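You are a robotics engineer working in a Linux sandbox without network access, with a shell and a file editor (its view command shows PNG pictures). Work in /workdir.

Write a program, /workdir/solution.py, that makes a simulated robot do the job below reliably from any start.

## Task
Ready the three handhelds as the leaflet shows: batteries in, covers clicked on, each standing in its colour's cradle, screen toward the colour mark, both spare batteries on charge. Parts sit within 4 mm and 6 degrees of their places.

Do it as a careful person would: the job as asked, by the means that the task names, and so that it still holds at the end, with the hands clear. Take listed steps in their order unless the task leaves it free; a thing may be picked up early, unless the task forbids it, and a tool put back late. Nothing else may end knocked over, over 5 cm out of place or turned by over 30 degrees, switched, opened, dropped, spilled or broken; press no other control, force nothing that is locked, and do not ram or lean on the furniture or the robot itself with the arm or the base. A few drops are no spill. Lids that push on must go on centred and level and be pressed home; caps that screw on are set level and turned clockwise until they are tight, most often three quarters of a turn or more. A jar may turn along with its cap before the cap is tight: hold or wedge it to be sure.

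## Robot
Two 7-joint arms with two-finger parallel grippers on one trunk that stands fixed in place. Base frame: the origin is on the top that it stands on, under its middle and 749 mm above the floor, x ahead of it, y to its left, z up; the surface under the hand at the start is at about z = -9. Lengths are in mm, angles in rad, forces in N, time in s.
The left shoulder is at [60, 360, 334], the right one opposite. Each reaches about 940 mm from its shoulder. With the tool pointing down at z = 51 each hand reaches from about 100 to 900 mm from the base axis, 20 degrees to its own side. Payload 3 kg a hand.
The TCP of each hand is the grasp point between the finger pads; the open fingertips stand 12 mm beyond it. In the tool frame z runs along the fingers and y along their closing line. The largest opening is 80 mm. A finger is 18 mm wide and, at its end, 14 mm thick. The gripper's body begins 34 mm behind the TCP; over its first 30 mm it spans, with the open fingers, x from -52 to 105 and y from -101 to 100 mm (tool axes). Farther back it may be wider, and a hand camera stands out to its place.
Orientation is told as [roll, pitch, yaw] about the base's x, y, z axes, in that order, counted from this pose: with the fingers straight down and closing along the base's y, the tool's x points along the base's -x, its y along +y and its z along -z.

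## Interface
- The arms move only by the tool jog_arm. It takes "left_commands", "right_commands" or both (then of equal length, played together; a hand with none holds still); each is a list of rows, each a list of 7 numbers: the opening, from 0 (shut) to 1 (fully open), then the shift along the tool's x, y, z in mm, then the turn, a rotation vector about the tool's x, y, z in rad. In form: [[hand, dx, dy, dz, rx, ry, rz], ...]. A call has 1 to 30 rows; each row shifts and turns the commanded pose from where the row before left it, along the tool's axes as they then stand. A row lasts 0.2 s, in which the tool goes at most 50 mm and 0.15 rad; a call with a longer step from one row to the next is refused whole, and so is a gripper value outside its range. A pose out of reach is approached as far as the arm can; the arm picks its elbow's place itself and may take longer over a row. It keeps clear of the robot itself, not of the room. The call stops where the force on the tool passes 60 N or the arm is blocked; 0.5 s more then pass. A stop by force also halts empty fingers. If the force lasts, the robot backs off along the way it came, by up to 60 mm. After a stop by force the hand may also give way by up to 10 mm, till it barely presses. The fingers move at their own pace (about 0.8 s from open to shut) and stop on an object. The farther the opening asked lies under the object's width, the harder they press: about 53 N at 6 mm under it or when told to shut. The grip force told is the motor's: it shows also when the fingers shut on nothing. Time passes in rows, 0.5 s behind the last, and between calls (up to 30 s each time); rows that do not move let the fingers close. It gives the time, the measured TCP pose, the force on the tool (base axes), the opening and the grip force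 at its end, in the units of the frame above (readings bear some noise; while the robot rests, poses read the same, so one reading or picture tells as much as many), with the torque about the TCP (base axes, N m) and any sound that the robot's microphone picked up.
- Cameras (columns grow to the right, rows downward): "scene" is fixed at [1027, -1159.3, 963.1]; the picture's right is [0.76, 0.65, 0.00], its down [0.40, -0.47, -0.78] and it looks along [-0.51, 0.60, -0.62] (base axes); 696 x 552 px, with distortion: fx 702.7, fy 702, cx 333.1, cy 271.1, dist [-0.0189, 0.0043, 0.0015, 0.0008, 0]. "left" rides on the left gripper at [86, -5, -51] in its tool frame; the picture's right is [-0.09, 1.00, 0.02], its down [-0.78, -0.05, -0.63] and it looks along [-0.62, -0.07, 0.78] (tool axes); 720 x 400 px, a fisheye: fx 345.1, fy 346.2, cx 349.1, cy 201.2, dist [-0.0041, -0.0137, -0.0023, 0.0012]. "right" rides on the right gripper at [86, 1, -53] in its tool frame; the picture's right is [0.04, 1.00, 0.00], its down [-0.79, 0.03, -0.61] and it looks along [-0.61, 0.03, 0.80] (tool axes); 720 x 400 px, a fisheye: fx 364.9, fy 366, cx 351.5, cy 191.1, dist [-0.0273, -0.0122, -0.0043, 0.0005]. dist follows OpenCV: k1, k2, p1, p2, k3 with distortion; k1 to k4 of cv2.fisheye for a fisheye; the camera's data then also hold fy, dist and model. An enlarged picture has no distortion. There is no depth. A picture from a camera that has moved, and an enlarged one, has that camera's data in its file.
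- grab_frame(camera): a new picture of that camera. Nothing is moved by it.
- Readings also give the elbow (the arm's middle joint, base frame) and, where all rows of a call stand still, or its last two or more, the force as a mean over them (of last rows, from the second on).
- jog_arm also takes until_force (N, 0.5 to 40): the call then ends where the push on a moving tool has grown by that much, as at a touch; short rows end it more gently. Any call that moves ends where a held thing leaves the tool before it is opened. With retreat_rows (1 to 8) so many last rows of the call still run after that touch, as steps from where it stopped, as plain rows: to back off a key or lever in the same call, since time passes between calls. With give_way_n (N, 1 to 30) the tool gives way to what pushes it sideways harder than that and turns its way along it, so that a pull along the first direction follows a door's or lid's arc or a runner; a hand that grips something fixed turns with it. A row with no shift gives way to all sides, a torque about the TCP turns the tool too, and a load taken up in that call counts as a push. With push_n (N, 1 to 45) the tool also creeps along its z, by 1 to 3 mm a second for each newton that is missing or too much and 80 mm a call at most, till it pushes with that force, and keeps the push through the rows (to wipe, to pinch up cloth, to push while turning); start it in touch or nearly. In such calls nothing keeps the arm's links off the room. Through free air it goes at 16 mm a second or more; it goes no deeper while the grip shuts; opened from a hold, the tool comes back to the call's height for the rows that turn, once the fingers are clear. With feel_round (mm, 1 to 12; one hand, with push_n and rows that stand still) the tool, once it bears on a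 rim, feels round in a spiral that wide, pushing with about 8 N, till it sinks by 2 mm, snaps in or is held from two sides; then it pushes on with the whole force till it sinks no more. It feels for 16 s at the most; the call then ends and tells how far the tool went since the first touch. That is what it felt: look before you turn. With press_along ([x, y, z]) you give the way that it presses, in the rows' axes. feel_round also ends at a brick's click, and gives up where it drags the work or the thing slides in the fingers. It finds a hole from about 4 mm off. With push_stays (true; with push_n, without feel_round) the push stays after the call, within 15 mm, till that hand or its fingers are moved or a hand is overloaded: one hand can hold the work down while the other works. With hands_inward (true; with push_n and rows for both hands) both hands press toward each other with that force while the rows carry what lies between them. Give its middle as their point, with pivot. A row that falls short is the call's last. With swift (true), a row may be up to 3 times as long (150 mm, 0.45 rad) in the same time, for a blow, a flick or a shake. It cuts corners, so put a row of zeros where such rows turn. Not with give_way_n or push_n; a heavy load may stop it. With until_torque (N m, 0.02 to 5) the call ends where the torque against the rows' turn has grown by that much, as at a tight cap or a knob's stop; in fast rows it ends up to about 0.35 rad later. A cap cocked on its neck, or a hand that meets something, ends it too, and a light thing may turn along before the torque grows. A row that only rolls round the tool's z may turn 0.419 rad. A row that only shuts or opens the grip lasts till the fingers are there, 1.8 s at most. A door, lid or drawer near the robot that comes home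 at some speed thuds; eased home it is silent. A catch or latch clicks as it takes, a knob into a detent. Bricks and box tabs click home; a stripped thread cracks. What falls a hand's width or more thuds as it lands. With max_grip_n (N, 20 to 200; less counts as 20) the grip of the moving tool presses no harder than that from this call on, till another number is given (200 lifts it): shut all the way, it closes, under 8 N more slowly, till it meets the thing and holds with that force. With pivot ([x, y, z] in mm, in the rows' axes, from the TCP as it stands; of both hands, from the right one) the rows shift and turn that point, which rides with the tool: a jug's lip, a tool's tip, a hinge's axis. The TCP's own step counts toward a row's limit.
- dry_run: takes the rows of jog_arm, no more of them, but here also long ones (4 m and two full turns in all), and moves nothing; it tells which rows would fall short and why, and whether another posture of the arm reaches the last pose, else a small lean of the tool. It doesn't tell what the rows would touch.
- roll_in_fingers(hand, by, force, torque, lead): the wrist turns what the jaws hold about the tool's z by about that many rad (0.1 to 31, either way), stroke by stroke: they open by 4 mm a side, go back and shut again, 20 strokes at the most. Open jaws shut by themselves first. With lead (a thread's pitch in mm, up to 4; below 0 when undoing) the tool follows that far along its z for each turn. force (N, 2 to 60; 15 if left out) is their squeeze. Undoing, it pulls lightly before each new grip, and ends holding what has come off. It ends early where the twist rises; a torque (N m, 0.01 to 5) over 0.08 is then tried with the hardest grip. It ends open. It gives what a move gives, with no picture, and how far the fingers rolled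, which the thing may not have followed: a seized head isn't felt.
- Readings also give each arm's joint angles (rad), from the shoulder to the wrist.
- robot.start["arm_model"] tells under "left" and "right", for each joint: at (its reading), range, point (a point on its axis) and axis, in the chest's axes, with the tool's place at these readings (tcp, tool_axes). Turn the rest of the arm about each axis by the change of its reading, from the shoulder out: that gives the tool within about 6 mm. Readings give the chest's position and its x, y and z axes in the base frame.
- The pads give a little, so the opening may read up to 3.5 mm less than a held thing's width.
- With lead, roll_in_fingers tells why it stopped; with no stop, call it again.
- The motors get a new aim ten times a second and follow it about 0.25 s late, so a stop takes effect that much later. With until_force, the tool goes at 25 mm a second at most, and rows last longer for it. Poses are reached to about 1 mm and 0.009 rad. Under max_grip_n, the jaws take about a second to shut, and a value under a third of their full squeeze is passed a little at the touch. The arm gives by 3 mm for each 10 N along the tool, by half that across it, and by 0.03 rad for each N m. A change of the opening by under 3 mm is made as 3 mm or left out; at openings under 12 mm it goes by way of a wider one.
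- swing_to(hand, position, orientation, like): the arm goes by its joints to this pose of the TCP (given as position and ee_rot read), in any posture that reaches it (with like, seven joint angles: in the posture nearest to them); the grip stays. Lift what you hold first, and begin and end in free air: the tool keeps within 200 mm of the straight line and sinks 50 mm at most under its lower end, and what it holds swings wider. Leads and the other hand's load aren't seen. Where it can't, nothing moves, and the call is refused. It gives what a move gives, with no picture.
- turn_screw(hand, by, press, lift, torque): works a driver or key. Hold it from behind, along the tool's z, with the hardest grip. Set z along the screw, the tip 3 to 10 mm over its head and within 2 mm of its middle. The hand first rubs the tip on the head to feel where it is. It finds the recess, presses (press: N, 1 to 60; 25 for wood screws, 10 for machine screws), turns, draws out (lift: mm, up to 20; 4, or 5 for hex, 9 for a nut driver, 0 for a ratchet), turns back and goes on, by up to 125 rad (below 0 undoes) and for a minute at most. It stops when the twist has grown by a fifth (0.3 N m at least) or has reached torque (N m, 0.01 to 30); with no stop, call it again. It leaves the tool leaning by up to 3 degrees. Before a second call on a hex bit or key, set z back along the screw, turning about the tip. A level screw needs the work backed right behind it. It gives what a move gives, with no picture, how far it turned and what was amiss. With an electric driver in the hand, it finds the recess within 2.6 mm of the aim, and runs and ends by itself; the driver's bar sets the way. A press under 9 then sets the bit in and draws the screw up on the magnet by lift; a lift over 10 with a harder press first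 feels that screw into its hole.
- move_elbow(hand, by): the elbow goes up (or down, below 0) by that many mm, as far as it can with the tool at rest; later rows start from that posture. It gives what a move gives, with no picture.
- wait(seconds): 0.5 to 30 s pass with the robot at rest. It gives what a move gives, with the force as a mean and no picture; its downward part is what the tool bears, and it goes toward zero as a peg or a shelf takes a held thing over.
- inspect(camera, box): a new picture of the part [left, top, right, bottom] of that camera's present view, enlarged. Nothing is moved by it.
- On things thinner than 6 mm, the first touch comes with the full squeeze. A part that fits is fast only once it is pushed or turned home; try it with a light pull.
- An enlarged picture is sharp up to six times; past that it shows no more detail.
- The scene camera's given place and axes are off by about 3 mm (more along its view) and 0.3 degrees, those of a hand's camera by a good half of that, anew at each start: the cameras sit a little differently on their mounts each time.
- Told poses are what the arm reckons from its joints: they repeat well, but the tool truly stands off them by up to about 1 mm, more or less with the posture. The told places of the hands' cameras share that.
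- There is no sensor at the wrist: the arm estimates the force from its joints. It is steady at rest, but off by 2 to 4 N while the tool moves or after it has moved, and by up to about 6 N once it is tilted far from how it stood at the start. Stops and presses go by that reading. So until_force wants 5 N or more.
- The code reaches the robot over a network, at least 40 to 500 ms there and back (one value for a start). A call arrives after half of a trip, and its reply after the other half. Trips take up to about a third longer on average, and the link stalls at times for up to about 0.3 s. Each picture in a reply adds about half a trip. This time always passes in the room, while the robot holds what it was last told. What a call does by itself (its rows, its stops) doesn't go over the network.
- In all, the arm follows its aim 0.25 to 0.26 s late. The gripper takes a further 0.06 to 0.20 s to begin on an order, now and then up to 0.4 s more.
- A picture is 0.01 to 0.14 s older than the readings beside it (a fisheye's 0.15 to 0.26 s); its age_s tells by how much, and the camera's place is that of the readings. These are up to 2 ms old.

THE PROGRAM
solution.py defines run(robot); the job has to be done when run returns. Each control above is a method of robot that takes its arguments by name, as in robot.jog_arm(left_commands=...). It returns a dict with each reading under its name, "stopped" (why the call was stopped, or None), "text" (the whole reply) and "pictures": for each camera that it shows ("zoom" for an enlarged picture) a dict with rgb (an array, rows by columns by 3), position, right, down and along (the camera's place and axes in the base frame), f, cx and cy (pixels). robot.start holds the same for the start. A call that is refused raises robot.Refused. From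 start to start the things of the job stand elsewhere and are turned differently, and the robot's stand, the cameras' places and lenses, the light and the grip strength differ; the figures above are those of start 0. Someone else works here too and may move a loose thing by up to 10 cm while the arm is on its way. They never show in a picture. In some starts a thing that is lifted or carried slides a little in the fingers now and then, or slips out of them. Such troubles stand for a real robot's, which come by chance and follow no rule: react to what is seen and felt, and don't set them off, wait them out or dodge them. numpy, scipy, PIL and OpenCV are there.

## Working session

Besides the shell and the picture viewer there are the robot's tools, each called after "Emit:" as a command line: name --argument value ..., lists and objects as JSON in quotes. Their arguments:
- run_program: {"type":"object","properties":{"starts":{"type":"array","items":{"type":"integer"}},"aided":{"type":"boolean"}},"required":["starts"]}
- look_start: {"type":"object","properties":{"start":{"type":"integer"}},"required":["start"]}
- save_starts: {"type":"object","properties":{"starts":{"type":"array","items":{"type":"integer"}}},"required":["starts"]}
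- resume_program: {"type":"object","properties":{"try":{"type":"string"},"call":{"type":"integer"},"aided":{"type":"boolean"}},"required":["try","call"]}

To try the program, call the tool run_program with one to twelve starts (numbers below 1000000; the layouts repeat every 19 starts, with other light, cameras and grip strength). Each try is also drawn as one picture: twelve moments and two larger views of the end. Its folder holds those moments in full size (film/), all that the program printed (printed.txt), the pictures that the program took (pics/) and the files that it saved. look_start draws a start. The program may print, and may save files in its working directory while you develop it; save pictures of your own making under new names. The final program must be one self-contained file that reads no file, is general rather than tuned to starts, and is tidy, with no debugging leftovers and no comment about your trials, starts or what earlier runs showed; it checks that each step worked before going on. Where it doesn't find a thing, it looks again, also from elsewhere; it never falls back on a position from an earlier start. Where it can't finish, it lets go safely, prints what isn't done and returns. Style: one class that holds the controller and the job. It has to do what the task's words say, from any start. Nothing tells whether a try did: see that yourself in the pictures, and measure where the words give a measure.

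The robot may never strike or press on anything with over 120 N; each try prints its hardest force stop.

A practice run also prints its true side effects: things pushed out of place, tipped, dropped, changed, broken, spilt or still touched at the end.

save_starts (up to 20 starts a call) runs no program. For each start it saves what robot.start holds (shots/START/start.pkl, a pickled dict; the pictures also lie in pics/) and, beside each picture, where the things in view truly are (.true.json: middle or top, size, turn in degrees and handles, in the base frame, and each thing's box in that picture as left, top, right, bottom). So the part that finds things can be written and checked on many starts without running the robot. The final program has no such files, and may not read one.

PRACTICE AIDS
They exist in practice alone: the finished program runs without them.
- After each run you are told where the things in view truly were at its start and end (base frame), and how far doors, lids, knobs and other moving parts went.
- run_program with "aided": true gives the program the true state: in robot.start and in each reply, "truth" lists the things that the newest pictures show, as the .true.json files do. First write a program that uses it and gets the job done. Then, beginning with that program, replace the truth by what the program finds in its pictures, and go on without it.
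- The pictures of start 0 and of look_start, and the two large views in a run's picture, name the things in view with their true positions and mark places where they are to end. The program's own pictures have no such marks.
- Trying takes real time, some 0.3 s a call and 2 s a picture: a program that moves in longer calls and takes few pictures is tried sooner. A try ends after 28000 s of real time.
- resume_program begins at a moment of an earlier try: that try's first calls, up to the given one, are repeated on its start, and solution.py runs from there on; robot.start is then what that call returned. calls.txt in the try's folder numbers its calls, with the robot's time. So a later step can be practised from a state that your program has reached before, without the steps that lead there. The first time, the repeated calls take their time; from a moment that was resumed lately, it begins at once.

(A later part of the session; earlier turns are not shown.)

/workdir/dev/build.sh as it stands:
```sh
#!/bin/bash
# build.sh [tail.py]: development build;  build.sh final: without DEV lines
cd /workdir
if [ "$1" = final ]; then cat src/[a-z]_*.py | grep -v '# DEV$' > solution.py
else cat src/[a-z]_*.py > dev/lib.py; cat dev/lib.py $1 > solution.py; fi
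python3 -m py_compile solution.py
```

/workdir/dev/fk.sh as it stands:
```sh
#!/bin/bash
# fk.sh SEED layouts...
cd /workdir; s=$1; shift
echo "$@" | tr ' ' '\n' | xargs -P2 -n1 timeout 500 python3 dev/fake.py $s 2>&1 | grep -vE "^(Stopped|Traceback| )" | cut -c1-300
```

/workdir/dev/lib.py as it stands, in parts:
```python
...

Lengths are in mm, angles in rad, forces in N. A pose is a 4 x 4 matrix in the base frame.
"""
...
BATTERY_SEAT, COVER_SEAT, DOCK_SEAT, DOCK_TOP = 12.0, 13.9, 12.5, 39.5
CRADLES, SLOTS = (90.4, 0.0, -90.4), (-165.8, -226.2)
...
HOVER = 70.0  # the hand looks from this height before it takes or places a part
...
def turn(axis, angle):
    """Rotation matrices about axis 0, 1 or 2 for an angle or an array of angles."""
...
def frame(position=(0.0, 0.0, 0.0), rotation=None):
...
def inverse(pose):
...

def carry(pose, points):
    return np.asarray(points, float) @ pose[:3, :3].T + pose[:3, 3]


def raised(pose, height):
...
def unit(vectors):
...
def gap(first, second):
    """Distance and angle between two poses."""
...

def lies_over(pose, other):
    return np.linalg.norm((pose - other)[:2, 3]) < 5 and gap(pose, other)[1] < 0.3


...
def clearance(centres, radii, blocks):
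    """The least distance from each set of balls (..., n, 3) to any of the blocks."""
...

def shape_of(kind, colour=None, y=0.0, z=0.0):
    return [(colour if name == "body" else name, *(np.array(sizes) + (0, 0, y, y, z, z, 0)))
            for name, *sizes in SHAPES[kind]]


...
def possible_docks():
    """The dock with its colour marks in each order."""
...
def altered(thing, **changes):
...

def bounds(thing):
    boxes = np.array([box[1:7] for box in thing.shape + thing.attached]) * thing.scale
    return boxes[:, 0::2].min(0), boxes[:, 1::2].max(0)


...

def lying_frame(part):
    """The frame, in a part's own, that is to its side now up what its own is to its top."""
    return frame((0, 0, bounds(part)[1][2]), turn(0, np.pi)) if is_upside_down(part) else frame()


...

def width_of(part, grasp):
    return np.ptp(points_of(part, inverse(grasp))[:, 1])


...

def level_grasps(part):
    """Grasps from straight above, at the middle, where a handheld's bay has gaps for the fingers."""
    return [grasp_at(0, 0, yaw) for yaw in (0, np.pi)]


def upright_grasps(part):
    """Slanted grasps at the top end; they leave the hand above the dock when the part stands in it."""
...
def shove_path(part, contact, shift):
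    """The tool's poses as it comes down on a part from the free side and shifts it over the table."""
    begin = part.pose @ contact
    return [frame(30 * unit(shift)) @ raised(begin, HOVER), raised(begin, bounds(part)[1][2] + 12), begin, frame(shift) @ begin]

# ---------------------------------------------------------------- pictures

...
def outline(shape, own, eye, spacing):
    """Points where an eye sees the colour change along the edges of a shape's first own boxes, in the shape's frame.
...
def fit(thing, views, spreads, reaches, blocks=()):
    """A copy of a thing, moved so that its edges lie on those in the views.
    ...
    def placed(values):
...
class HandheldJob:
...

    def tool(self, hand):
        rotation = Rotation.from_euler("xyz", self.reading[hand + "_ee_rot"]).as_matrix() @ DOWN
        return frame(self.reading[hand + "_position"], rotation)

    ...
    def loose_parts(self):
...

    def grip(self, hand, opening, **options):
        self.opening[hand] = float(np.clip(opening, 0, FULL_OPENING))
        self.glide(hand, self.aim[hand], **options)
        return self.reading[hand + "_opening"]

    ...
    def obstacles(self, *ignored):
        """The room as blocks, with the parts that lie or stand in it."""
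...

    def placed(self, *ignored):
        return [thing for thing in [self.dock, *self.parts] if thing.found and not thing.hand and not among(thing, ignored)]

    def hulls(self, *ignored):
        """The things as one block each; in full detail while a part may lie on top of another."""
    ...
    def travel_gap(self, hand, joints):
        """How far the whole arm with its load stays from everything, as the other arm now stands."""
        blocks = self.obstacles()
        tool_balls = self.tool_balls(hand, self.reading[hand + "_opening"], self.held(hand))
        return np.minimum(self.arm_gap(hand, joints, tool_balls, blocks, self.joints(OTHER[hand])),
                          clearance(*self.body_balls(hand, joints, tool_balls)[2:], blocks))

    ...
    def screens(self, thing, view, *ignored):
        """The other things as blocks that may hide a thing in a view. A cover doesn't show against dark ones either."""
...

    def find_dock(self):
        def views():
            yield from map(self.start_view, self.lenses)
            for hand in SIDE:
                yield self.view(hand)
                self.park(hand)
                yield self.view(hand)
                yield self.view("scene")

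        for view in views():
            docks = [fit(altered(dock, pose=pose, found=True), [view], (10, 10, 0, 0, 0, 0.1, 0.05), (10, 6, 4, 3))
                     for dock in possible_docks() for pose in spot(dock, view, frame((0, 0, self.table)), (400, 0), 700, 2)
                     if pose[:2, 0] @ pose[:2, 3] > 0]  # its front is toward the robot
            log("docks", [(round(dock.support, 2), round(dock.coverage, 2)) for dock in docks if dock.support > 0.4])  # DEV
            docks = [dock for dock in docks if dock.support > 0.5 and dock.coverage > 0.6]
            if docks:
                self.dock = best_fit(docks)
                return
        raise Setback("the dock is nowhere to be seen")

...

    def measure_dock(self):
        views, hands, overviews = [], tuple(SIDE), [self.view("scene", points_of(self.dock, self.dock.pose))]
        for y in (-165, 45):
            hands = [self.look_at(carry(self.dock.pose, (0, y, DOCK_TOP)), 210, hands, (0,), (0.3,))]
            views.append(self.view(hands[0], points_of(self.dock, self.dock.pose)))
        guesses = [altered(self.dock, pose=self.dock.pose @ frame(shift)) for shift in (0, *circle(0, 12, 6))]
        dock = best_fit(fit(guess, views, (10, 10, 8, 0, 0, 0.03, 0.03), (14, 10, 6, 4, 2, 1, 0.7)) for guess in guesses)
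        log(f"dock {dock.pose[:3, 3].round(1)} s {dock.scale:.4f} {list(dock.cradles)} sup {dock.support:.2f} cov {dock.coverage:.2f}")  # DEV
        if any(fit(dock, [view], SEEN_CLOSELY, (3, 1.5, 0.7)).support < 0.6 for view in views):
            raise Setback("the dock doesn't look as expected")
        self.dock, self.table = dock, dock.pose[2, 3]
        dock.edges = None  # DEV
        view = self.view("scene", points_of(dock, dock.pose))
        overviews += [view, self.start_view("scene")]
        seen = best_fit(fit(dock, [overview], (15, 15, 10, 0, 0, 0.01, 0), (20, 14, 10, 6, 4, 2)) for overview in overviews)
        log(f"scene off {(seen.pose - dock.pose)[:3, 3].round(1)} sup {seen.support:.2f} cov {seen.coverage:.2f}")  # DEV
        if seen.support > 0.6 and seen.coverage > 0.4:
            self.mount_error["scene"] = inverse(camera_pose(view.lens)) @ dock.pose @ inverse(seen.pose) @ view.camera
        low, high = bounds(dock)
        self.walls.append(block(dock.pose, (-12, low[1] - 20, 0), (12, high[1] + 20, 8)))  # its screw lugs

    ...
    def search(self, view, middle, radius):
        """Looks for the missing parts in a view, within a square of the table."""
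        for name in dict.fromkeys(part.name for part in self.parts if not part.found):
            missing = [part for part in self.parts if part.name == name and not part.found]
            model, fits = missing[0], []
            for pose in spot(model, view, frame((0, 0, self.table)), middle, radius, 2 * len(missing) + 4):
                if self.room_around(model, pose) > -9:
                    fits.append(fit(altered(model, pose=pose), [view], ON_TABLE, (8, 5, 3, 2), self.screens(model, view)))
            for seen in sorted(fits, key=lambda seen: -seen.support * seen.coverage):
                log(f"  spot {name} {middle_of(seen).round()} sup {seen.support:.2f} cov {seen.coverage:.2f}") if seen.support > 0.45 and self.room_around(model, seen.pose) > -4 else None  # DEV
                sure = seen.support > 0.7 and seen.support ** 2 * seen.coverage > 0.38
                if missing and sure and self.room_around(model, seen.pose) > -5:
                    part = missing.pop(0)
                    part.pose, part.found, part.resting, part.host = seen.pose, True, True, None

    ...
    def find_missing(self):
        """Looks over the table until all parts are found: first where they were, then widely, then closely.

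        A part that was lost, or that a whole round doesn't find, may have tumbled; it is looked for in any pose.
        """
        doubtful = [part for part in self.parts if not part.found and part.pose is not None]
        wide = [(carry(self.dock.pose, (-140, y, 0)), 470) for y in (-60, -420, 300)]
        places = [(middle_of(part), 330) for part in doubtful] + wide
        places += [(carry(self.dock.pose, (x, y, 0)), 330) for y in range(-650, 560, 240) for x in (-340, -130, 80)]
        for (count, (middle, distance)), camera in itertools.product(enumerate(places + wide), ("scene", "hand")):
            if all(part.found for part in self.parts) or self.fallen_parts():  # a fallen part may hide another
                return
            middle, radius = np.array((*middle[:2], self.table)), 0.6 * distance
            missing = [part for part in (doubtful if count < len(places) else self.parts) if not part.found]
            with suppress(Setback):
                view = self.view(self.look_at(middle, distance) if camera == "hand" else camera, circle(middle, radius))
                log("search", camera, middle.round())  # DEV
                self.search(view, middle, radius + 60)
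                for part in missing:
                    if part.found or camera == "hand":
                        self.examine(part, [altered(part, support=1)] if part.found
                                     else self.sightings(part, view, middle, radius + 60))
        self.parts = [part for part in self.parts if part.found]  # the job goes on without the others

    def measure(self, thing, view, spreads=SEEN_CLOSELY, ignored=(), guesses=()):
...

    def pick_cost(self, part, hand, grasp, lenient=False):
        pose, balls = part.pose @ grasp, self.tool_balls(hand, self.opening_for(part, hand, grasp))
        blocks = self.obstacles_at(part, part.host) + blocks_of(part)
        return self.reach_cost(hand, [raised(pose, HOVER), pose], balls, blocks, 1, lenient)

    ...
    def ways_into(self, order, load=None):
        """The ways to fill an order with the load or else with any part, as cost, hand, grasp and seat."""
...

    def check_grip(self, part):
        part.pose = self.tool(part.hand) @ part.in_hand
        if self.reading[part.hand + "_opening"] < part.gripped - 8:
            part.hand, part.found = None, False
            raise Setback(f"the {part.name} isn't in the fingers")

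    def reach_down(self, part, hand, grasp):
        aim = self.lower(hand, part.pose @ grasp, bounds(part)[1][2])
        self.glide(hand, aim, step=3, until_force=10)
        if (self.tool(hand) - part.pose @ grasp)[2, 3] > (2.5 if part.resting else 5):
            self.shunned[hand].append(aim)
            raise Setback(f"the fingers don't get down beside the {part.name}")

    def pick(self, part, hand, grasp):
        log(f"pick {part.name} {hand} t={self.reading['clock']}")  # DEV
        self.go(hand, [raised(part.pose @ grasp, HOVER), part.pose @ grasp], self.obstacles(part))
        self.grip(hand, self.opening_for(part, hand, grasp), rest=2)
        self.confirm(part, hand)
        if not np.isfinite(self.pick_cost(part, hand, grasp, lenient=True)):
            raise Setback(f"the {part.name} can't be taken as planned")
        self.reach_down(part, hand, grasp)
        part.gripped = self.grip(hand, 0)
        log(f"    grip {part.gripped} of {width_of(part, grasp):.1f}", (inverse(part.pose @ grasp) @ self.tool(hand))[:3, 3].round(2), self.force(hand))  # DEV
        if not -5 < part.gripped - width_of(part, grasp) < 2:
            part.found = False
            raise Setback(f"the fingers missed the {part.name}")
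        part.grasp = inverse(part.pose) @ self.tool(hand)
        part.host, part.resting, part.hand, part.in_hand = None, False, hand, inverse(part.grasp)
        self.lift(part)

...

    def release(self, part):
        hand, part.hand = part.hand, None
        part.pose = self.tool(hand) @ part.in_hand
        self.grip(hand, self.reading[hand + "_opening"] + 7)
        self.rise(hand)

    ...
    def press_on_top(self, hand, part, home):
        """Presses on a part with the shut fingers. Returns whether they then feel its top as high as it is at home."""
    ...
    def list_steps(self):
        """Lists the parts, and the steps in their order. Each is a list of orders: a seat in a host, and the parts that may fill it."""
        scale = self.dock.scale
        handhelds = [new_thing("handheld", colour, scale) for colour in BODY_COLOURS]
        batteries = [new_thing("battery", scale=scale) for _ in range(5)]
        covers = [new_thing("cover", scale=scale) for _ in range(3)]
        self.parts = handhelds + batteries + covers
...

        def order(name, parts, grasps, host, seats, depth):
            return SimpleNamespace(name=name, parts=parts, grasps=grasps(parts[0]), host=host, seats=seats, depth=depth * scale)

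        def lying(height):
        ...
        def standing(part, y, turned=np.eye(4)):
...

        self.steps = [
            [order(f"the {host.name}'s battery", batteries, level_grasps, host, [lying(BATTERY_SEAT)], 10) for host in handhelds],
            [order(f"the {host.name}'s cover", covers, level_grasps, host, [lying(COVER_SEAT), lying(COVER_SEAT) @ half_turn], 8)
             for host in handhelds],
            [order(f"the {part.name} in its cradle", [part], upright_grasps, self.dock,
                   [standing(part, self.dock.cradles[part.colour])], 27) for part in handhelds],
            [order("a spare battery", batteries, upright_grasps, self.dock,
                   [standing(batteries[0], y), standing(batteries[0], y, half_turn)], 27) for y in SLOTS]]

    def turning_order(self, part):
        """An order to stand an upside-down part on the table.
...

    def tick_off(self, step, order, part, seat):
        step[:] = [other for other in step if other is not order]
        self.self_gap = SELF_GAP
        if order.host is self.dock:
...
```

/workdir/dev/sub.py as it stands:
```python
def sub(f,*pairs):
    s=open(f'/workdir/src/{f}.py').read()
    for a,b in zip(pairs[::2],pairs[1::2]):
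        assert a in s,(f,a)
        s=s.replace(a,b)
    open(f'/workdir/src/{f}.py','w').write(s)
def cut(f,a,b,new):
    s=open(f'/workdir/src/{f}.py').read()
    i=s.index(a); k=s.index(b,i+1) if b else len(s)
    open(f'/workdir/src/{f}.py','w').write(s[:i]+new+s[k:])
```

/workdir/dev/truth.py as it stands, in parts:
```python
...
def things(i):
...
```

```bash
cd /workdir && for f in src/*.py; do awk -v f=$(basename $f .py) 'length>120 && !/# DEV$/ {print f":"NR":"$0}' $f; done; python3 - <<'E'
import ast,re,collections
s=open('/tmp/final.py').read(); t=ast.parse(s)
names=[n.name for n in ast.walk(t) if isinstance(n,(ast.FunctionDef,ast.ClassDef))]+[x.id for n in t.body if isinstance(n,ast.Assign) for x in ast.walk(n.targets[0]) if isinstance(x,ast.Name)]
used=collections.Counter([n.id for n in ast.walk(t) if isinstance(n,ast.Name) and isinstance(n.ctx,ast.Load)]+[n.attr for n in ast.walk(t) if isinstance(n,ast.Attribute)])
print('unused',[n for n in names if not used[n]])
for f in ast.walk(t):
    if isinstance(f,ast.FunctionDef):
        st={n.id for n in ast.walk(f) if isinstance(n,ast.Name) and isinstance(n.ctx,ast.Store)}|{a.arg for a in f.args.args}; ld={n.id for n in ast.walk(f) if isinstance(n,ast.Name) and isinstance(n.ctx,ast.Load)}
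        if st-ld-{'_','self'}: print(f.name,st-ld-{'_','self'})
print('nodoc',[f.name for c in [t]+[n for n in t.body if isinstance(n,ast.ClassDef)] for f in c.body if isinstance(f,ast.FunctionDef) and not ast.get_docstring(f)])
E
```

```text
c_shapes:34:    "marks": [("body", -32.15, -17.2, -28, 28, DOCK_TOP, DOCK_TOP + 0.05, 0), ("body", -35.25, -35.2, -28, 28, 12, 33.7, 0)],
e_things:110:    """Where the tool will be on a held part that is set down at a pose. One that droops swivels back as it is laid flat."""
e_things:112:    return part.grasp if abs(pose[2, 2]) > 0.9 and gap(grasp, part.grasp)[1] > 0.15 and part.kind == "handheld" else grasp
e_things:135:    return [grasp_at(end - inset, pitch, floor=floor) for inset, pitch, floor in ((21, 0.87, 3), (21, 0.7, 4), (11, 0.91, 3))]
e_things:172:    return [frame(30 * unit(shift)) @ raised(begin, HOVER), raised(begin, bounds(part)[1][2] + 12), begin, frame(shift) @ begin]
e_vision:94:    local, along, outward, inner, outer = outline(shape, len(thing.shape), carry(inverse(thing.pose), eye) / thing.scale, 1.5)
e_vision:170:    fitted.support, fitted.coverage = close / max(expected, 1), expected / max(sum(edges.count for edges in fitted.edges), 1)
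e_vision:237:        poses.append(frame((*seeds[seed], 0), turn(2, yaws[scores[:, seed].argmax()])) @ frame((*-centre[:2], 0)) @ rest)
e_vision:260:    rays = [unit(carry(plane, np.pad(spots[sure, 0], ((0, 0), (0, 1)))) - eye) for spots, eye in zip((first, second), eyes)]
f_arm:59:        return [part for part in self.loose_parts() if not part.host and not (part.resting and abs(part.pose[2, 2]) > 0.9)]
f_arm:118:        """Goes straight in the joints, in halves if the tool would stray or the robot refuses, and by jogging at last."""
f_arm:158:        return [thing for thing in [self.dock, *self.parts] if thing.found and not thing.hand and not among(thing, ignored)]
f_arm:240:        """Drops, moves and adds postures of a way wherever that keeps the tool lower and nearer to the straight line."""
g_look:91:                     for dock in possible_docks() for pose in spot(dock, view, frame((0, 0, self.table)), (400, 0), 700, 2)
g_look:104:        tips = best_fit(fit(guess, [view], (4, 4, 4, 0, 0, 0, 0), (5, 3, 1.5, 0.7)) for view in views for guess in guesses)
g_look:116:        dock = best_fit(fit(guess, views, (10, 10, 8, 0, 0, 0.03, 0.03), (14, 10, 6, 4, 2, 1, 0.7)) for guess in guesses)
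g_look:124:        seen = best_fit(fit(dock, [overview], (15, 15, 10, 0, 0, 0.01, 0), (20, 14, 10, 6, 4, 2)) for overview in overviews)
g_look:168:                    fits.append(fit(altered(model, pose=pose), [view], ON_TABLE, (8, 5, 3, 2), self.screens(model, view)))
g_look:220:        return clearance(points, 0, self.obstacles(part)[1:] + [(pose, half + (0, 0, 20)) for pose, half in self.hulls(part)])
g_look:247:        """Updates the pose of a thing from a close view. Returns whether it is there, or else at one of the guessed poses."""
g_look:252:                other = fit(altered(thing, pose=guess), [view], spreads, (14, 10, 6, 3, 1.5, 0.8)[guess is not thing.pose:], blocks)
h_plan:59:            for (cost, hand, grasp, seat), part in itertools.product(self.ways_into(order, load) if parts else [], parts):
h_plan:70:        """Lays down a part that can't go in as it is held, moves one that lies badly, or else one that is in the way."""
h_plan:94:        blocks, ways = self.obstacles(), [(hand, contact, opening) for hand, contact in itertools.product(SIDE, contacts)]
h_plan:102:        costs = [self.reach_cost(hand, shove_path(part, contact, shift), self.tool_balls(hand, opening), blocks, 1.5) - bonus
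h_plan:134:                      and all(room(share * shift) > tightest + share * (8 - tightest) for share in np.linspace(0.2, 1, 6))]
h_plan:138:                plans += [(bonus, touch, shift) for touch in drags] + [(bonus - penalty, touch, shift) for touch in pushes]
i_handle:48:        """Turns a handheld that is held by its top end up about its foot; lifted level, it might droop in the fingers."""
i_handle:172:            step = *(0.7 * (touch - self.tool(hand))[:2, 3]), -min(missing / 4.5, 5 if missing > 30 else 3)  # the arm gives sideways, too
i_handle:196:        """Whether a new picture shows a part fully in its seat; where it can't be made out, whether it was felt to go home."""
i_handle:206:            model = altered(part, pose=host.pose @ frame(seat[:3, 3]), attached=shape_of(host.kind, host.colour, z=-height))
i_handle:233:            felt = host.found and self.press_on_top(hand, part, host.pose @ seat) and (self.snapped or part.kind != "cover")
j_job:4:        """Lists the parts, and the steps in their order. Each is a list of orders: a seat in a host, and the parts that may fill it."""
j_job:13:            return SimpleNamespace(name=name, parts=parts, grasps=grasps(parts[0]), host=host, seats=seats, depth=depth * scale)
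j_job:23:            [order(f"the {host.name}'s battery", batteries, level_grasps, host, [lying(BATTERY_SEAT)], 10) for host in handhelds],
j_job:24:            [order(f"the {host.name}'s cover", covers, level_grasps, host, [lying(COVER_SEAT), lying(COVER_SEAT) @ half_turn], 8)
j_job:103:        """Looks at the dock once more and reopens the orders whose parts no longer stand true. Returns whether all do."""
unused ['__init__']
level_grasps {'part'}
nodoc ['frame', 'inverse', 'carry', 'raised', 'rotvec', 'spin', 'unit', 'lies_over', 'circle', 'tool_pose', 'shape_of', 'altered', 'among', 'bounds', 'middle_of', 'hull_of', 'blocks_of', 'is_upside_down', 'width_of', 'camera_pose', 'best_fit', 'run', '__init__', 'tool', 'joints', 'force', 'held', 'loose_parts', 'grip', 'placed', 'start_view', 'find_dock', 'measure_dock', 'pick_cost', 'check_grip', 'reach_down', 'pick', 'release', 'tick_off', 'do_steps', 'run']
```

```bash
cd /workdir && rm -rf /tmp/src_036b; cp -r src /tmp/src_036b; cat > /tmp/e.py <<'E'
exec(open('dev/sub.py').read())
sub('a_head','''Lengths are in mm''','''Things are found by their colours and measured by fitting box models to their edges. The dock is
measured first; it gives the table's height and the size of all things. Then, step by step, the
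planner picks the hand, grasp and part that fill a seat most easily, moving parts about on the table
where no grasp serves. A held part and its seat are measured in one picture before the part goes in,
and each seat is checked afterwards. After a setback the robot looks again and plans anew.

Lengths are in mm''')
sub('c_shapes','''DOCK_TOP + 0.05, 0), ("body", -35.25''','''DOCK_TOP + 0.05, 0),
              ("body", -35.25''')
sub('d_geom','''def carry(pose, points):
''','''def carry(pose, points):
    """Points given in the frame of a pose, in the frame that the pose is given in."""
''','''def lies_over(pose, other):
''','''def lies_over(pose, other):
    """Whether two poses are nearly the same, but for their heights."""
''')
sub('e_things','''    """Where the tool will be on a held part that is set down at a pose. One that droops swivels back as it is laid flat."""
    grasp = inverse(part.in_hand)
    return part.grasp if abs(pose[2, 2]) > 0.9 and gap(grasp, part.grasp)[1] > 0.15 and part.kind == "handheld" else grasp
''','''    """Where the tool will be on a held part that is set down at a pose. Laid flat, one that droops swivels back."""
    grasp = inverse(part.in_hand)
    droops = part.kind == "handheld" and gap(grasp, part.grasp)[1] > 0.15
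    return part.grasp if droops and abs(pose[2, 2]) > 0.9 else grasp
''','''floor=floor) for inset, pitch''','''floor=floor)
            for inset, pitch''','''    begin = part.pose @ contact
    return [frame(30 * unit(shift)) @ raised(begin, HOVER), raised(begin, bounds(part)[1][2] + 12), begin, frame(shift) @ begin]
''','''    begin = part.pose @ contact
    hover = frame(30 * unit(shift)) @ raised(begin, HOVER)
    return [hover, raised(begin, bounds(part)[1][2] + 12), begin, frame(shift) @ begin]
''','''def shape_of(kind, colour=None, y=0.0, z=0.0):
''','''def shape_of(kind, colour=None, y=0.0, z=0.0):
    """The boxes of a kind of thing, with its body in a colour, shifted by y and z."""
''','''def bounds(thing):
''','''def bounds(thing):
    """The low and the high corner of the box around a thing, in its own frame."""
''','''def width_of(part, grasp):
''','''def width_of(part, grasp):
    """How wide a part is between the fingers."""
''','def level_grasps(part):','def level_grasps():')
sub('e_vision','''    local, along, outward, inner, outer = outline(shape, len(thing.shape), carry(inverse(thing.pose), eye) / thing.scale, 1.5)
''','''    local_eye = carry(inverse(thing.pose), eye) / thing.scale
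    local, along, outward, inner, outer = outline(shape, len(thing.shape), local_eye, 1.5)
''','''    fitted.support, fitted.coverage = close / max(expected, 1), expected / max(sum''','''    fitted.support = close / max(expected, 1)
    fitted.coverage = expected / max(sum''','''        poses.append(frame((*seeds[seed], 0), turn(2, yaws[scores[:, seed].argmax()])) @ frame((*-centre[:2], 0)) @ rest)
''','''        place = frame((*seeds[seed], 0), turn(2, yaws[scores[:, seed].argmax()]))
        poses.append(place @ frame((*-centre[:2], 0)) @ rest)
''',''' - eye) for spots, eye in zip''',''' - eye)
            for spots, eye in zip''')
sub('f_arm','''self.loose_parts() if not part.host and not''','''self.loose_parts()
                if not part.host and not''','''"""Goes straight in the joints, in halves if the tool would stray or the robot refuses, and by jogging at last."""''',
'''"""Goes straight in the joints; in halves if the tool would stray or the robot refuses, at last by jogging."""''',
'''*self.parts] if thing.found and''','''*self.parts]
                if thing.found and''','''wherever that keeps the tool lower and nearer to the straight line.''','''wherever that keeps the tool's path lower and shorter.''',
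'''    def tool(self, hand):
''','''    def tool(self, hand):
        """The measured pose of a hand's tool; self.aim holds the commanded one."""
''','''    def grip(self, hand, opening, **options):
''','''    def grip(self, hand, opening, **options):
        """Drives the fingers to an opening, and returns the one that they reach."""
''','''    def placed(self, *ignored):
''','''    def placed(self, *ignored):
        """The things whose places are known and that no hand holds."""
''')
sub('g_look','''possible_docks() for pose in spot''','''possible_docks()
                     for pose in spot''','''(5, 3, 1.5, 0.7)) for view in views''','''(5, 3, 1.5, 0.7))
                        for view in views''','''(14, 10, 6, 4, 2, 1, 0.7)) for guess in guesses)''','''(14, 10, 6, 4, 2, 1, 0.7))
                        for guess in guesses)''','''(20, 14, 10, 6, 4, 2)) for overview''','''(20, 14, 10, 6, 4, 2))
                        for overview''','''            model, fits = missing[0], []
''','''            model, blocks, fits = missing[0], self.screens(missing[0], view), []
''','''(8, 5, 3, 2), self.screens(model, view)))''','''(8, 5, 3, 2), blocks))''',
'''        return clearance(points, 0, self.obstacles(part)[1:] + [(pose, half + (0, 0, 20)) for pose, half in self.hulls(part)])
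''','''        taller = [(middle, half + (0, 0, 20)) for middle, half in self.hulls(part)]
        return clearance(points, 0, self.obstacles(part)[1:] + taller)
''','''Returns whether it is there, or else at one of the guessed poses."""''','''Returns whether it is there or at a guessed pose."""''',
'''                other = fit(altered(thing, pose=guess), [view], spreads, (14, 10, 6, 3, 1.5, 0.8)[guess is not thing.pose:], blocks)
''','''                reaches = (14, 10, 6, 3, 1.5, 0.8) if guess is thing.pose else (10, 6, 3, 1.5, 0.8)
                other = fit(altered(thing, pose=guess), [view], spreads, reaches, blocks)
''','''    def find_dock(self):
''','''    def find_dock(self):
        """Finds the dock roughly, with the order of its colours; in new pictures if the first ones don't show it."""
''','''    def measure_dock(self):
''','''    def measure_dock(self):
        """Measures the dock in two close views, and corrects the scene camera's place by it."""
''','''        self.parts = [part for part in self.parts if part.found]  # the job goes on without the others
''','''        for part in self.parts:
            if not part.found:
                print(f"A {part.name} is nowhere to be seen; going on without it.")
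        self.parts = [part for part in self.parts if part.found]
''')
sub('h_plan','''            for (cost, hand, grasp, seat), part in itertools.product(self.ways_into(order, load) if parts else [], parts):
''','''            ways = self.ways_into(order, load) if parts else []
            for (cost, hand, grasp, seat), part in itertools.product(ways, parts):
''','''moves one that lies badly, or else one that is in the way."""''','''or moves one that lies badly or in the way."""''',
'''        blocks, ways = self.obstacles(), [(hand''','''        blocks = self.obstacles()
        ways = [(hand''','''blocks, 1.5) - bonus
                 for bonus''','''blocks, 1.5)
                 - bonus for bonus''','''(8 - tightest) for share''','''(8 - tightest)
                              for share''','''for touch in drags] + [(bonus''','''for touch in drags]
                plans += [(bonus''','''    def pick_cost(self, part, hand, grasp, lenient=False):
''','''    def pick_cost(self, part, hand, grasp, lenient=False):
        """The cost of taking a part from where it is."""
''')
sub('i_handle','''"""Turns a handheld that is held by its top end up about its foot; lifted level, it might droop in the fingers."""''',
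'''"""Turns a handheld that is held by its top end up about its foot; lifted level, it might droop."""''',
'''            step = *(0.7 * (touch - self.tool(hand))[:2, 3]), -min(missing / 4.5, 5 if missing > 30 else 3)  # the arm gives sideways, too
''','''            sideways = 0.7 * (touch - self.tool(hand))[:2, 3]  # the arm gives across the push, too
            step = *sideways, -min(missing / 4.5, 5 if missing > 30 else 3)
''','''"""Whether a new picture shows a part fully in its seat; where it can't be made out, whether it was felt to go home."""''',
'''"""Whether a new picture shows a part fully in its seat. Where it can't be made out, what was felt decides."""''',
'''frame(seat[:3, 3]), attached=shape_of''','''frame(seat[:3, 3]),
                            attached=shape_of''','''            felt = host.found and self.press_on_top(hand, part, host.pose @ seat) and (self.snapped or part.kind != "cover")
''','''            level = host.found and self.press_on_top(hand, part, host.pose @ seat)
            felt = level and (self.snapped or part.kind != "cover")
''','''    def check_grip(self, part):
''','''    def check_grip(self, part):
        """Updates the pose of a held part, or notes that it is lost."""
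''','''    def reach_down(self, part, hand, grasp):
''','''    def reach_down(self, part, hand, grasp):
        """Takes the fingers from over a part down beside it, stopping at a touch."""
''','''    def pick(self, part, hand, grasp):
''','''    def pick(self, part, hand, grasp):
        """Hovers over a part, measures it anew, grips it and lifts it."""
''','''    def release(self, part):
''','''    def release(self, part):
        """Opens the fingers a little and takes them clear of a part."""
''')
cut('j_job','''        """Lists the parts''','''        scale =''','''        """Lists the parts, and the steps in their order.

        A step is a list of orders. An order names a seat in a host, and the parts that may fill it.
        """
''')
cut('j_job','''        def order(name''','''        def lying''','''        def order(name, parts, host, seats, depth):
            grasps = upright_grasps(parts[0]) if host is self.dock else level_grasps()
            return SimpleNamespace(name=name, parts=parts, grasps=grasps, host=host, seats=seats, depth=depth * scale)

''')
cut('j_job','''        self.steps = [''','''    def turning_order''','''        self.steps = [
            [order(f"the {host.name}'s battery", batteries, host, [lying(BATTERY_SEAT)], 10) for host in handhelds],
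            [order(f"the {host.name}'s cover", covers, host, [lying(COVER_SEAT), lying(COVER_SEAT) @ half_turn], 8)
             for host in handhelds],
            [order(f"the {part.name} in its cradle", [part], self.dock,
                   [standing(part, self.dock.cradles[part.colour])], 27) for part in handhelds],
            [order("a spare battery on charge", batteries, self.dock,
                   [standing(batteries[0], y), standing(batteries[0], y, half_turn)], 27) for y in SLOTS]]

''')
sub('j_job','''"""Looks at the dock once more and reopens the orders whose parts no longer stand true. Returns whether all do."""''',
'''"""Looks at the dock and reopens the orders whose parts no longer stand true. Returns whether all do."""''',
'''    def tick_off(self, step, order, part, seat):
''','''    def tick_off(self, step, order, part, seat):
        """Strikes a filled order from its step."""
''')
E
python3 /tmp/e.py; dev/build.sh; for f in src/*.py; do awk -v f=$(basename $f .py) 'length>120 && !/# DEV$/ {print f":"NR":"$0}' $f; done; grep -n level_grasps dev/*.py | grep -v lib.py | head -3; timeout 500 dev/fk.sh 0 3 9 2>&1 | tail -4 | cut -c1-200
```

```text
AttributeError: 'types.SimpleNamespace' object has no attribute 'cradles'
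AttributeError: 'types.SimpleNamespace' object has no attribute 'cradles'
```

```bash
cd /workdir && grep -n "dock" dev/fake.py | head -5 | cut -c1-200
```

```text
6:DOCKS=pickle.load(open('/workdir/dev/docks.pkl','rb'))
42:    def check_dock(s):
43:        s.look_at(carry(s.dock.pose, (0, -40, 80)), 290, yaws=(0,), tilts=(0.3, 0, 0.6)); return True
46:    def find_dock(s):
48:        s.dock.pose=DOCKS[s.i].copy(); s.dock.found=True
```

Emit:
run_program --starts '[129,136,137,138,139,140,141,142,143,144,145,146]'

```text
start 129: the program ran to its end; ended at 1056 s after 512 calls; force stops 0; side effects: none; picture: runs/037_start129/film.png
truly, at the start (base frame, mm): red handheld middle [248.0, 15.0, 5.0], turned -104.0 degrees; battery middle [350.0, 391.0, -3.0], turned -150.0 degrees; yellow handheld middle [247.0, 258.0, 5.0], turned -85.0 degrees; battery middle [348.0, -223.0, -3.0], turned -32.0 degrees; blue handheld middle [182.0, 125.0, 5.0], turned -84.0 degrees; battery middle [200.0, -115.0, -3.0], turned 128.0 degrees; battery middle [476.0, -207.0, -3.0], turned 149.0 degrees; battery middle [173.0, 595.0, -3.0], turned -107.0 degrees; battery cover middle [310.0, 120.0, -2.0], turned -162.0 degrees; battery cover middle [236.0, 418.0, -2.0], turned -7.0 degrees; battery cover middle [353.0, -101.0, -2.0], turned -179.0 degrees; leaflet middle [682.0, 250.0, 119.0], turned -84.0 degrees
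truly, at the end (base frame, mm): red handheld middle [420.0, 292.0, 82.0], turned 90.0 degrees; battery middle [416.0, 34.0, 32.0], turned 90.0 degrees; yellow handheld middle [420.0, 201.0, 82.0], turned 90.0 degrees; blue handheld middle [420.0, 110.0, 82.0], turned 90.0 degrees; battery middle [416.0, -27.0, 32.0], turned -90.0 degrees; battery cover middle [427.0, 110.0, 70.0], turned 90.0 degrees; battery cover middle [427.0, 292.0, 70.0], turned -90.0 degrees

start 136: the program ran to its end; ended at 902 s after 429 calls; force stops 1, the hardest at 60 N; side effects: none; picture: runs/037_start136/film.png
truly, at the start (base frame, mm): red handheld middle [140.0, 1.0, 10.0], turned 2.0 degrees; battery middle [302.0, -241.0, 2.0], turned 115.0 degrees; yellow handheld middle [200.0, -140.0, 10.0], turned 91.0 degrees; battery middle [237.0, -358.0, 2.0], turned 173.0 degrees; blue handheld middle [293.0, 31.0, 10.0], turned -87.0 degrees; battery middle [341.0, -98.0, 2.0], turned -24.0 degrees; battery middle [296.0, 224.0, 2.0], turned 1.0 degrees; battery middle [411.0, -466.0, 2.0], turned 66.0 degrees; battery cover middle [415.0, 354.0, 3.0], turned 77.0 degrees; battery cover middle [200.0, 133.0, 3.0], turned 38.0 degrees; battery cover middle [399.0, -323.0, 3.0], turned 85.0 degrees; leaflet middle [655.0, 71.0, 139.0], turned -93.0 degrees
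truly, at the end (base frame, mm): red handheld middle [423.0, 116.0, 87.0], turned 93.0 degrees; yellow handheld middle [427.0, 26.0, 87.0], turned 93.0 degrees; battery middle [431.0, -143.0, 37.0], turned -87.0 degrees; blue handheld middle [431.0, -65.0, 87.0], turned 93.0 degrees; battery middle [433.0, -203.0, 37.0], turned -88.0 degrees; battery cover middle [438.0, -65.0, 75.0], turned -87.0 degrees; battery cover middle [430.0, 116.0, 75.0], turned 93.0 degrees; battery cover middle [434.0, 26.0, 75.0], turned 93.0 degrees

start 137: the program ran to its end; ended at 958 s after 453 calls; force stops 0; side effects: none; picture: runs/037_start137/film.png
truly, at the start (base frame, mm): red handheld middle [255.0, 194.0, 3.0], turned 74.0 degrees; battery middle [293.0, -124.0, -4.0], turned 178.0 degrees; yellow handheld middle [160.0, 57.0, 3.0], turned 85.0 degrees; battery middle [297.0, 74.0, -4.0], turned 173.0 degrees; blue handheld middle [265.0, 283.0, 3.0], turned -107.0 degrees; battery middle [250.0, -212.0, -4.0], turned -61.0 degrees; battery middle [506.0, -120.0, -4.0], turned 66.0 degrees; battery cover middle [354.0, 426.0, -3.0], turned 17.0 degrees; battery cover middle [208.0, 487.0, -3.0], turned -96.0 degrees; battery cover middle [249.0, 662.0, -3.0], turned -101.0 degrees; leaflet middle [597.0, 116.0, 113.0], turned -79.0 degrees
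truly, at the end (base frame, mm): red handheld middle [400.0, 314.0, 74.0], turned 92.0 degrees; yellow handheld middle [402.0, 230.0, 74.0], turned 91.0 degrees; blue handheld middle [405.0, 145.0, 74.0], turned 92.0 degrees; battery middle [405.0, 76.0, 27.0], turned -88.0 degrees; battery middle [406.0, 20.0, 27.0], turned -88.0 degrees; battery cover middle [411.0, 145.0, 63.0], turned 92.0 degrees

start 138: the program ran to its end; ended at 753 s after 448 calls; force stops 1, the hardest at 111 N; side effects: none; picture: runs/037_start138/film.png
truly, at the start (base frame, mm): red handheld middle [128.0, 23.0, 8.0], turned -12.0 degrees; battery middle [262.0, -308.0, 0.0], turned 77.0 degrees; yellow handheld middle [265.0, 8.0, 8.0], turned 130.0 degrees; battery middle [456.0, -416.0, 0.0], turned 154.0 degrees; blue handheld middle [296.0, -176.0, 8.0], turned -100.0 degrees; battery middle [294.0, 207.0, 0.0], turned -27.0 degrees; battery middle [511.0, -286.0, 0.0], turned -47.0 degrees; battery middle [313.0, -472.0, 0.0], turned 78.0 degrees; battery cover middle [357.0, -402.0, 1.0], turned -14.0 degrees; battery cover middle [298.0, 315.0, 1.0], turned 37.0 degrees; battery cover middle [420.0, 293.0, 1.0], turned -57.0 degrees; leaflet middle [644.0, 99.0, 137.0], turned -93.0 degrees
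truly, at the end (base frame, mm): red handheld middle [444.0, 113.0, 81.0], turned 88.0 degrees; yellow handheld middle [441.0, 25.0, 81.0], turned 88.0 degrees; blue handheld middle [438.0, -63.0, 81.0], turned 88.0 degrees; battery middle [431.0, -195.0, 33.0], turned -92.0 degrees; battery middle [433.0, -136.0, 33.0], turned -92.0 degrees; battery cover middle [445.0, -64.0, 70.0], turned 88.0 degrees; battery cover middle [448.0, 25.0, 70.0], turned -92.0 degrees

start 139: the program ran to its end; ended at 792 s after 456 calls; force stops 0; side effects: none; picture: runs/037_start139/film.png
truly, at the start (base frame, mm): red handheld middle [372.0, -338.0, 11.0], turned 24.0 degrees; battery middle [234.0, -125.0, 4.0], turned -31.0 degrees; yellow handheld middle [241.0, 200.0, 11.0], turned -94.0 degrees; battery middle [82.0, -125.0, 4.0], turned -66.0 degrees; blue handheld middle [263.0, 60.0, 11.0], turned -95.0 degrees; battery middle [320.0, -96.0, 4.0], turned -140.0 degrees; battery middle [312.0, -18.0, 4.0], turned -101.0 degrees; battery cover middle [85.0, 172.0, 5.0], turned 134.0 degrees; battery cover middle [237.0, 299.0, 5.0], turned 153.0 degrees; battery cover middle [308.0, -452.0, 5.0], turned 32.0 degrees; leaflet middle [659.0, 34.0, 139.0], turned -77.0 degrees
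truly, at the end (base frame, mm): red handheld middle [400.0, 220.0, 82.0], turned 94.0 degrees; battery middle [404.0, 221.0, 71.0], turned 94.0 degrees; yellow handheld middle [407.0, 136.0, 82.0], turned 94.0 degrees; battery middle [420.0, -76.0, 36.0], turned 95.0 degrees; blue handheld middle [414.0, 51.0, 82.0], turned 94.0 degrees; battery middle [415.0, -19.0, 36.0], turned 94.0 degrees; battery cover middle [407.0, 221.0, 72.0], turned 94.0 degrees; battery cover middle [420.0, 52.0, 72.0], turned -86.0 degrees

start 140: the program ran to its end; ended at 784 s after 415 calls; force stops 0; side effects: none; picture: runs/037_start140/film.png
truly, at the start (base frame, mm): red handheld middle [194.0, 233.0, 12.0], turned -88.0 degrees; battery middle [256.0, 38.0, 4.0], turned -176.0 degrees; yellow handheld middle [257.0, 486.0, 12.0], turned -73.0 degrees; battery middle [393.0, 593.0, 4.0], turned 39.0 degrees; blue handheld middle [255.0, 359.0, 12.0], turned -91.0 degrees; battery middle [123.0, 121.0, 4.0], turned 66.0 degrees; battery middle [208.0, 693.0, 4.0], turned -85.0 degrees; battery middle [120.0, 533.0, 4.0], turned -33.0 degrees; battery cover middle [304.0, -142.0, 4.0], turned 49.0 degrees; battery cover middle [517.0, 49.0, 4.0], turned -9.0 degrees; battery cover middle [153.0, -54.0, 4.0], turned 158.0 degrees
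truly, at the end (base frame, mm): red handheld middle [407.0, 466.0, 89.0], turned 89.0 degrees; yellow handheld middle [405.0, 374.0, 89.0], turned 89.0 degrees; blue handheld middle [402.0, 281.0, 89.0], turned 89.0 degrees; battery middle [398.0, 204.0, 39.0], turned 89.0 degrees; battery middle [396.0, 142.0, 39.0], turned 89.0 degrees; battery cover middle [414.0, 466.0, 78.0], turned -91.0 degrees; battery cover middle [410.0, 281.0, 78.0], turned -91.0 degrees; battery cover middle [412.0, 373.0, 78.0], turned -91.0 degrees

start 141: the program ran to its end; ended at 690 s after 406 calls; force stops 0; side effects: none; picture: runs/037_start141/film.png
truly, at the start (base frame, mm): red handheld middle [367.0, -291.0, 5.0], turned 122.0 degrees; battery middle [84.0, 37.0, -3.0], turned -56.0 degrees; yellow handheld middle [311.0, -184.0, 5.0], turned -28.0 degrees; battery middle [397.0, -515.0, -3.0], turned -176.0 degrees; blue handheld middle [57.0, -181.0, 5.0], turned -39.0 degrees; battery middle [559.0, -597.0, -3.0], turned 17.0 degrees; battery middle [359.0, -414.0, -3.0], turned -79.0 degrees; battery middle [193.0, 76.0, -3.0], turned 0.0 degrees; battery cover middle [505.0, -494.0, -2.0], turned 131.0 degrees; battery cover middle [174.0, -11.0, -2.0], turned 136.0 degrees; battery cover middle [760.0, -361.0, -2.0], turned -82.0 degrees; leaflet middle [588.0, 30.0, 116.0], turned -37.0 degrees
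truly, at the end (base frame, mm): red handheld middle [353.0, -25.0, 79.0], turned 129.0 degrees; battery middle [508.0, -222.0, 31.0], turned 129.0 degrees; yellow handheld middle [409.0, -93.0, 79.0], turned 129.0 degrees; blue handheld middle [464.0, -162.0, 79.0], turned 129.0 degrees; battery middle [545.0, -266.0, 31.0], turned -52.0 degrees; battery cover middle [469.0, -158.0, 68.0], turned -51.0 degrees; battery cover middle [359.0, -21.0, 68.0], turned -51.0 degrees

start 142: the program ran to its end; ended at 793 s after 454 calls; force stops 0; side effects: none; picture: runs/037_start142/film.png
truly, at the start (base frame, mm): red handheld middle [232.0, 133.0, 13.0], turned 45.0 degrees; battery middle [302.0, -199.0, 6.0], turned -161.0 degrees; yellow handheld middle [231.0, 4.0, 13.0], turned -98.0 degrees; battery middle [443.0, -413.0, 6.0], turned -28.0 degrees; blue handheld middle [206.0, -103.0, 13.0], turned 94.0 degrees; battery middle [211.0, -186.0, 6.0], turned -16.0 degrees; battery middle [473.0, 286.0, 6.0], turned -51.0 degrees; battery middle [298.0, -298.0, 6.0], turned 47.0 degrees; battery cover middle [229.0, 324.0, 7.0], turned -33.0 degrees; battery cover middle [254.0, 411.0, 7.0], turned -19.0 degrees; battery cover middle [305.0, -411.0, 7.0], turned 160.0 degrees; leaflet middle [663.0, -32.0, 137.0], turned -93.0 degrees
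truly, at the end (base frame, mm): red handheld middle [421.0, 146.0, 86.0], turned 83.0 degrees; battery middle [389.0, -97.0, 38.0], turned 83.0 degrees; yellow handheld middle [411.0, 60.0, 86.0], turned 83.0 degrees; blue handheld middle [400.0, -26.0, 86.0], turned 83.0 degrees; battery middle [382.0, -155.0, 38.0], turned 83.0 degrees; battery cover middle [418.0, 59.0, 75.0], turned -97.0 degrees; battery cover middle [407.0, -27.0, 75.0], turned -97.0 degrees; battery cover middle [428.0, 145.0, 75.0], turned -97.0 degrees

start 143: the program ran to its end; ended at 351 s after 185 calls; force stops 0; side effects: none; picture: runs/037_start143/film.png
truly, at the start (base frame, mm): red handheld middle [290.0, -175.0, 5.0], turned 91.0 degrees; battery middle [309.0, -491.0, -2.0], turned 1.0 degrees; yellow handheld middle [285.0, -370.0, 5.0], turned 82.0 degrees; battery middle [380.0, -687.0, -2.0], turned -18.0 degrees; blue handheld middle [203.0, -269.0, 5.0], turned 100.0 degrees; battery middle [270.0, 47.0, -2.0], turned -139.0 degrees; battery middle [97.0, -44.0, -2.0], turned 0.0 degrees; battery middle [208.0, -458.0, -2.0], turned 99.0 degrees; battery cover middle [420.0, -630.0, -1.0], turned 64.0 degrees; battery cover middle [439.0, 11.0, -1.0], turned 140.0 degrees; battery cover middle [184.0, -565.0, -1.0], turned 132.0 degrees; leaflet middle [659.0, -320.0, 130.0], turned -100.0 degrees
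truly, at the end (base frame, mm): red handheld middle [290.0, -174.0, 5.0], turned 91.0 degrees; battery middle [309.0, -491.0, -2.0], turned 1.0 degrees; yellow handheld middle [285.0, -370.0, 5.0], turned 82.0 degrees; battery middle [296.0, -371.0, 9.0], turned 82.0 degrees; blue handheld middle [265.0, 129.0, 5.0], turned 30.0 degrees; battery middle [301.0, -175.0, 9.0], turned 91.0 degrees; battery middle [97.0, -44.0, -2.0], turned 0.0 degrees; battery middle [208.0, -458.0, -2.0], turned 99.0 degrees; battery cover middle [420.0, -630.0, -1.0], turned 64.0 degrees; battery cover middle [439.0, 11.0, -1.0], turned 140.0 degrees; battery cover middle [184.0, -565.0, -1.0], turned 132.0 degrees
Stopped, as something lies under the blue handheld. Not done: the blue handheld's battery, the red handheld's cover, the yellow handheld's cover, the blue handheld's cover, the red handheld in its cradle, the yellow handheld in its cradle, the blue handheld in its cradle, a spare battery on charge, a spare battery on charge.

start 144: the program ran to its end; ended at 802 s after 428 calls; force stops 0; side effects: none; picture: runs/037_start144/film.png
truly, at the start (base frame, mm): red handheld middle [394.0, 584.0, 14.0], turned 171.0 degrees; battery middle [79.0, 480.0, 6.0], turned -121.0 degrees; yellow handheld middle [246.0, 307.0, 14.0], turned 172.0 degrees; battery middle [318.0, -124.0, 6.0], turned -86.0 degrees; blue handheld middle [179.0, 66.0, 14.0], turned 173.0 degrees; battery middle [338.0, 402.0, 6.0], turned -161.0 degrees; battery middle [300.0, 94.0, 6.0], turned -81.0 degrees; battery middle [532.0, -27.0, 6.0], turned 79.0 degrees; battery cover middle [358.0, -215.0, 7.0], turned -138.0 degrees; battery cover middle [246.0, 440.0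, 7.0], turned -86.0 degrees; battery cover middle [348.0, -12.0, 7.0], turned 58.0 degrees; leaflet middle [650.0, 310.0, 135.0], turned -106.0 degrees
truly, at the end (base frame, mm): red handheld middle [450.0, 398.0, 95.0], turned 87.0 degrees; battery middle [435.0, 126.0, 42.0], turned -93.0 degrees; yellow handheld middle [446.0, 301.0, 95.0], turned 87.0 degrees; blue handheld middle [441.0, 206.0, 95.0], turned 87.0 degrees; battery middle [432.0, 62.0, 42.0], turned -93.0 degrees; battery cover middle [453.0, 301.0, 83.0], turned 87.0 degrees; battery cover middle [458.0, 397.0, 83.0], turned -93.0 degrees; battery cover middle [449.0, 206.0, 83.0], turned -93.0 degrees

start 145: the program ran to its end; ended at 706 s after 421 calls; force stops 0; side effects: none; picture: runs/037_start145/film.png
truly, at the start (base frame, mm): red handheld middle [208.0, 226.0, 10.0], turned 131.0 degrees; battery middle [452.0, -205.0, 2.0], turned 73.0 degrees; yellow handheld middle [294.0, -124.0, 10.0], turned -74.0 degrees; blue handheld middle [305.0, 9.0, 10.0], turned -96.0 degrees; battery middle [231.0, -227.0, 2.0], turned 144.0 degrees; battery middle [378.0, 523.0, 2.0], turned 71.0 degrees; battery middle [320.0, 317.0, 2.0], turned 103.0 degrees; battery cover middle [543.0, -291.0, 3.0], turned 19.0 degrees; battery cover middle [170.0, 476.0, 3.0], turned 168.0 degrees; battery cover middle [330.0, -290.0, 3.0], turned -61.0 degrees; leaflet middle [682.0, -2.0, 121.0], turned -85.0 degrees
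truly, at the end (base frame, mm): red handheld middle [418.0, 229.0, 86.0], turned 97.0 degrees; yellow handheld middle [429.0, 139.0, 86.0], turned 97.0 degrees; battery middle [446.0, -27.0, 36.0], turned -83.0 degrees; blue handheld middle [439.0, 49.0, 86.0], turned 97.0 degrees; battery middle [453.0, -87.0, 36.0], turned 97.0 degrees; battery middle [422.0, 229.0, 74.0], turned 97.0 degrees; battery cover middle [446.0, 50.0, 75.0], turned -83.0 degrees; battery cover middle [425.0, 230.0, 75.0], turned 97.0 degrees; battery cover middle [436.0, 140.0, 75.0], turned -83.0 degrees

start 146: the program ran to its end; ended at 827 s after 439 calls; force stops 0; side effects: none; picture: runs/037_start146/film.png
truly, at the start (base frame, mm): red handheld middle [291.0, -164.0, 14.0], turned -105.0 degrees; battery middle [465.0, -377.0, 5.0], turned -135.0 degrees; yellow handheld middle [267.0, 14.0, 14.0], turned 71.0 degrees; battery middle [319.0, -340.0, 5.0], turned -65.0 degrees; blue handheld middle [168.0, 206.0, 14.0], turned 135.0 degrees; battery middle [210.0, -278.0, 5.0], turned -13.0 degrees; battery middle [412.0, -297.0, 5.0], turned -121.0 degrees; battery cover middle [300.0, 252.0, 6.0], turned 174.0 degrees; battery cover middle [257.0, 386.0, 6.0], turned -155.0 degrees; battery cover middle [365.0, 426.0, 6.0], turned -156.0 degrees; leaflet middle [616.0, -102.0, 128.0], turned -96.0 degrees
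truly, at the end (base frame, mm): red handheld middle [457.0, 172.0, 95.0], turned 85.0 degrees; yellow handheld middle [449.0, 75.0, 95.0], turned 85.0 degrees; blue handheld middle [440.0, -22.0, 95.0], turned 85.0 degrees; battery middle [426.0, -168.0, 42.0], turned -95.0 degrees; battery middle [431.0, -103.0, 42.0], turned -95.0 degrees; battery cover middle [448.0, -23.0, 83.0], turned -95.0 degrees; battery cover middle [457.0, 75.0, 83.0], turned -95.0 degrees; battery cover middle [465.0, 172.0, 83.0], turned 85.0 degrees
```

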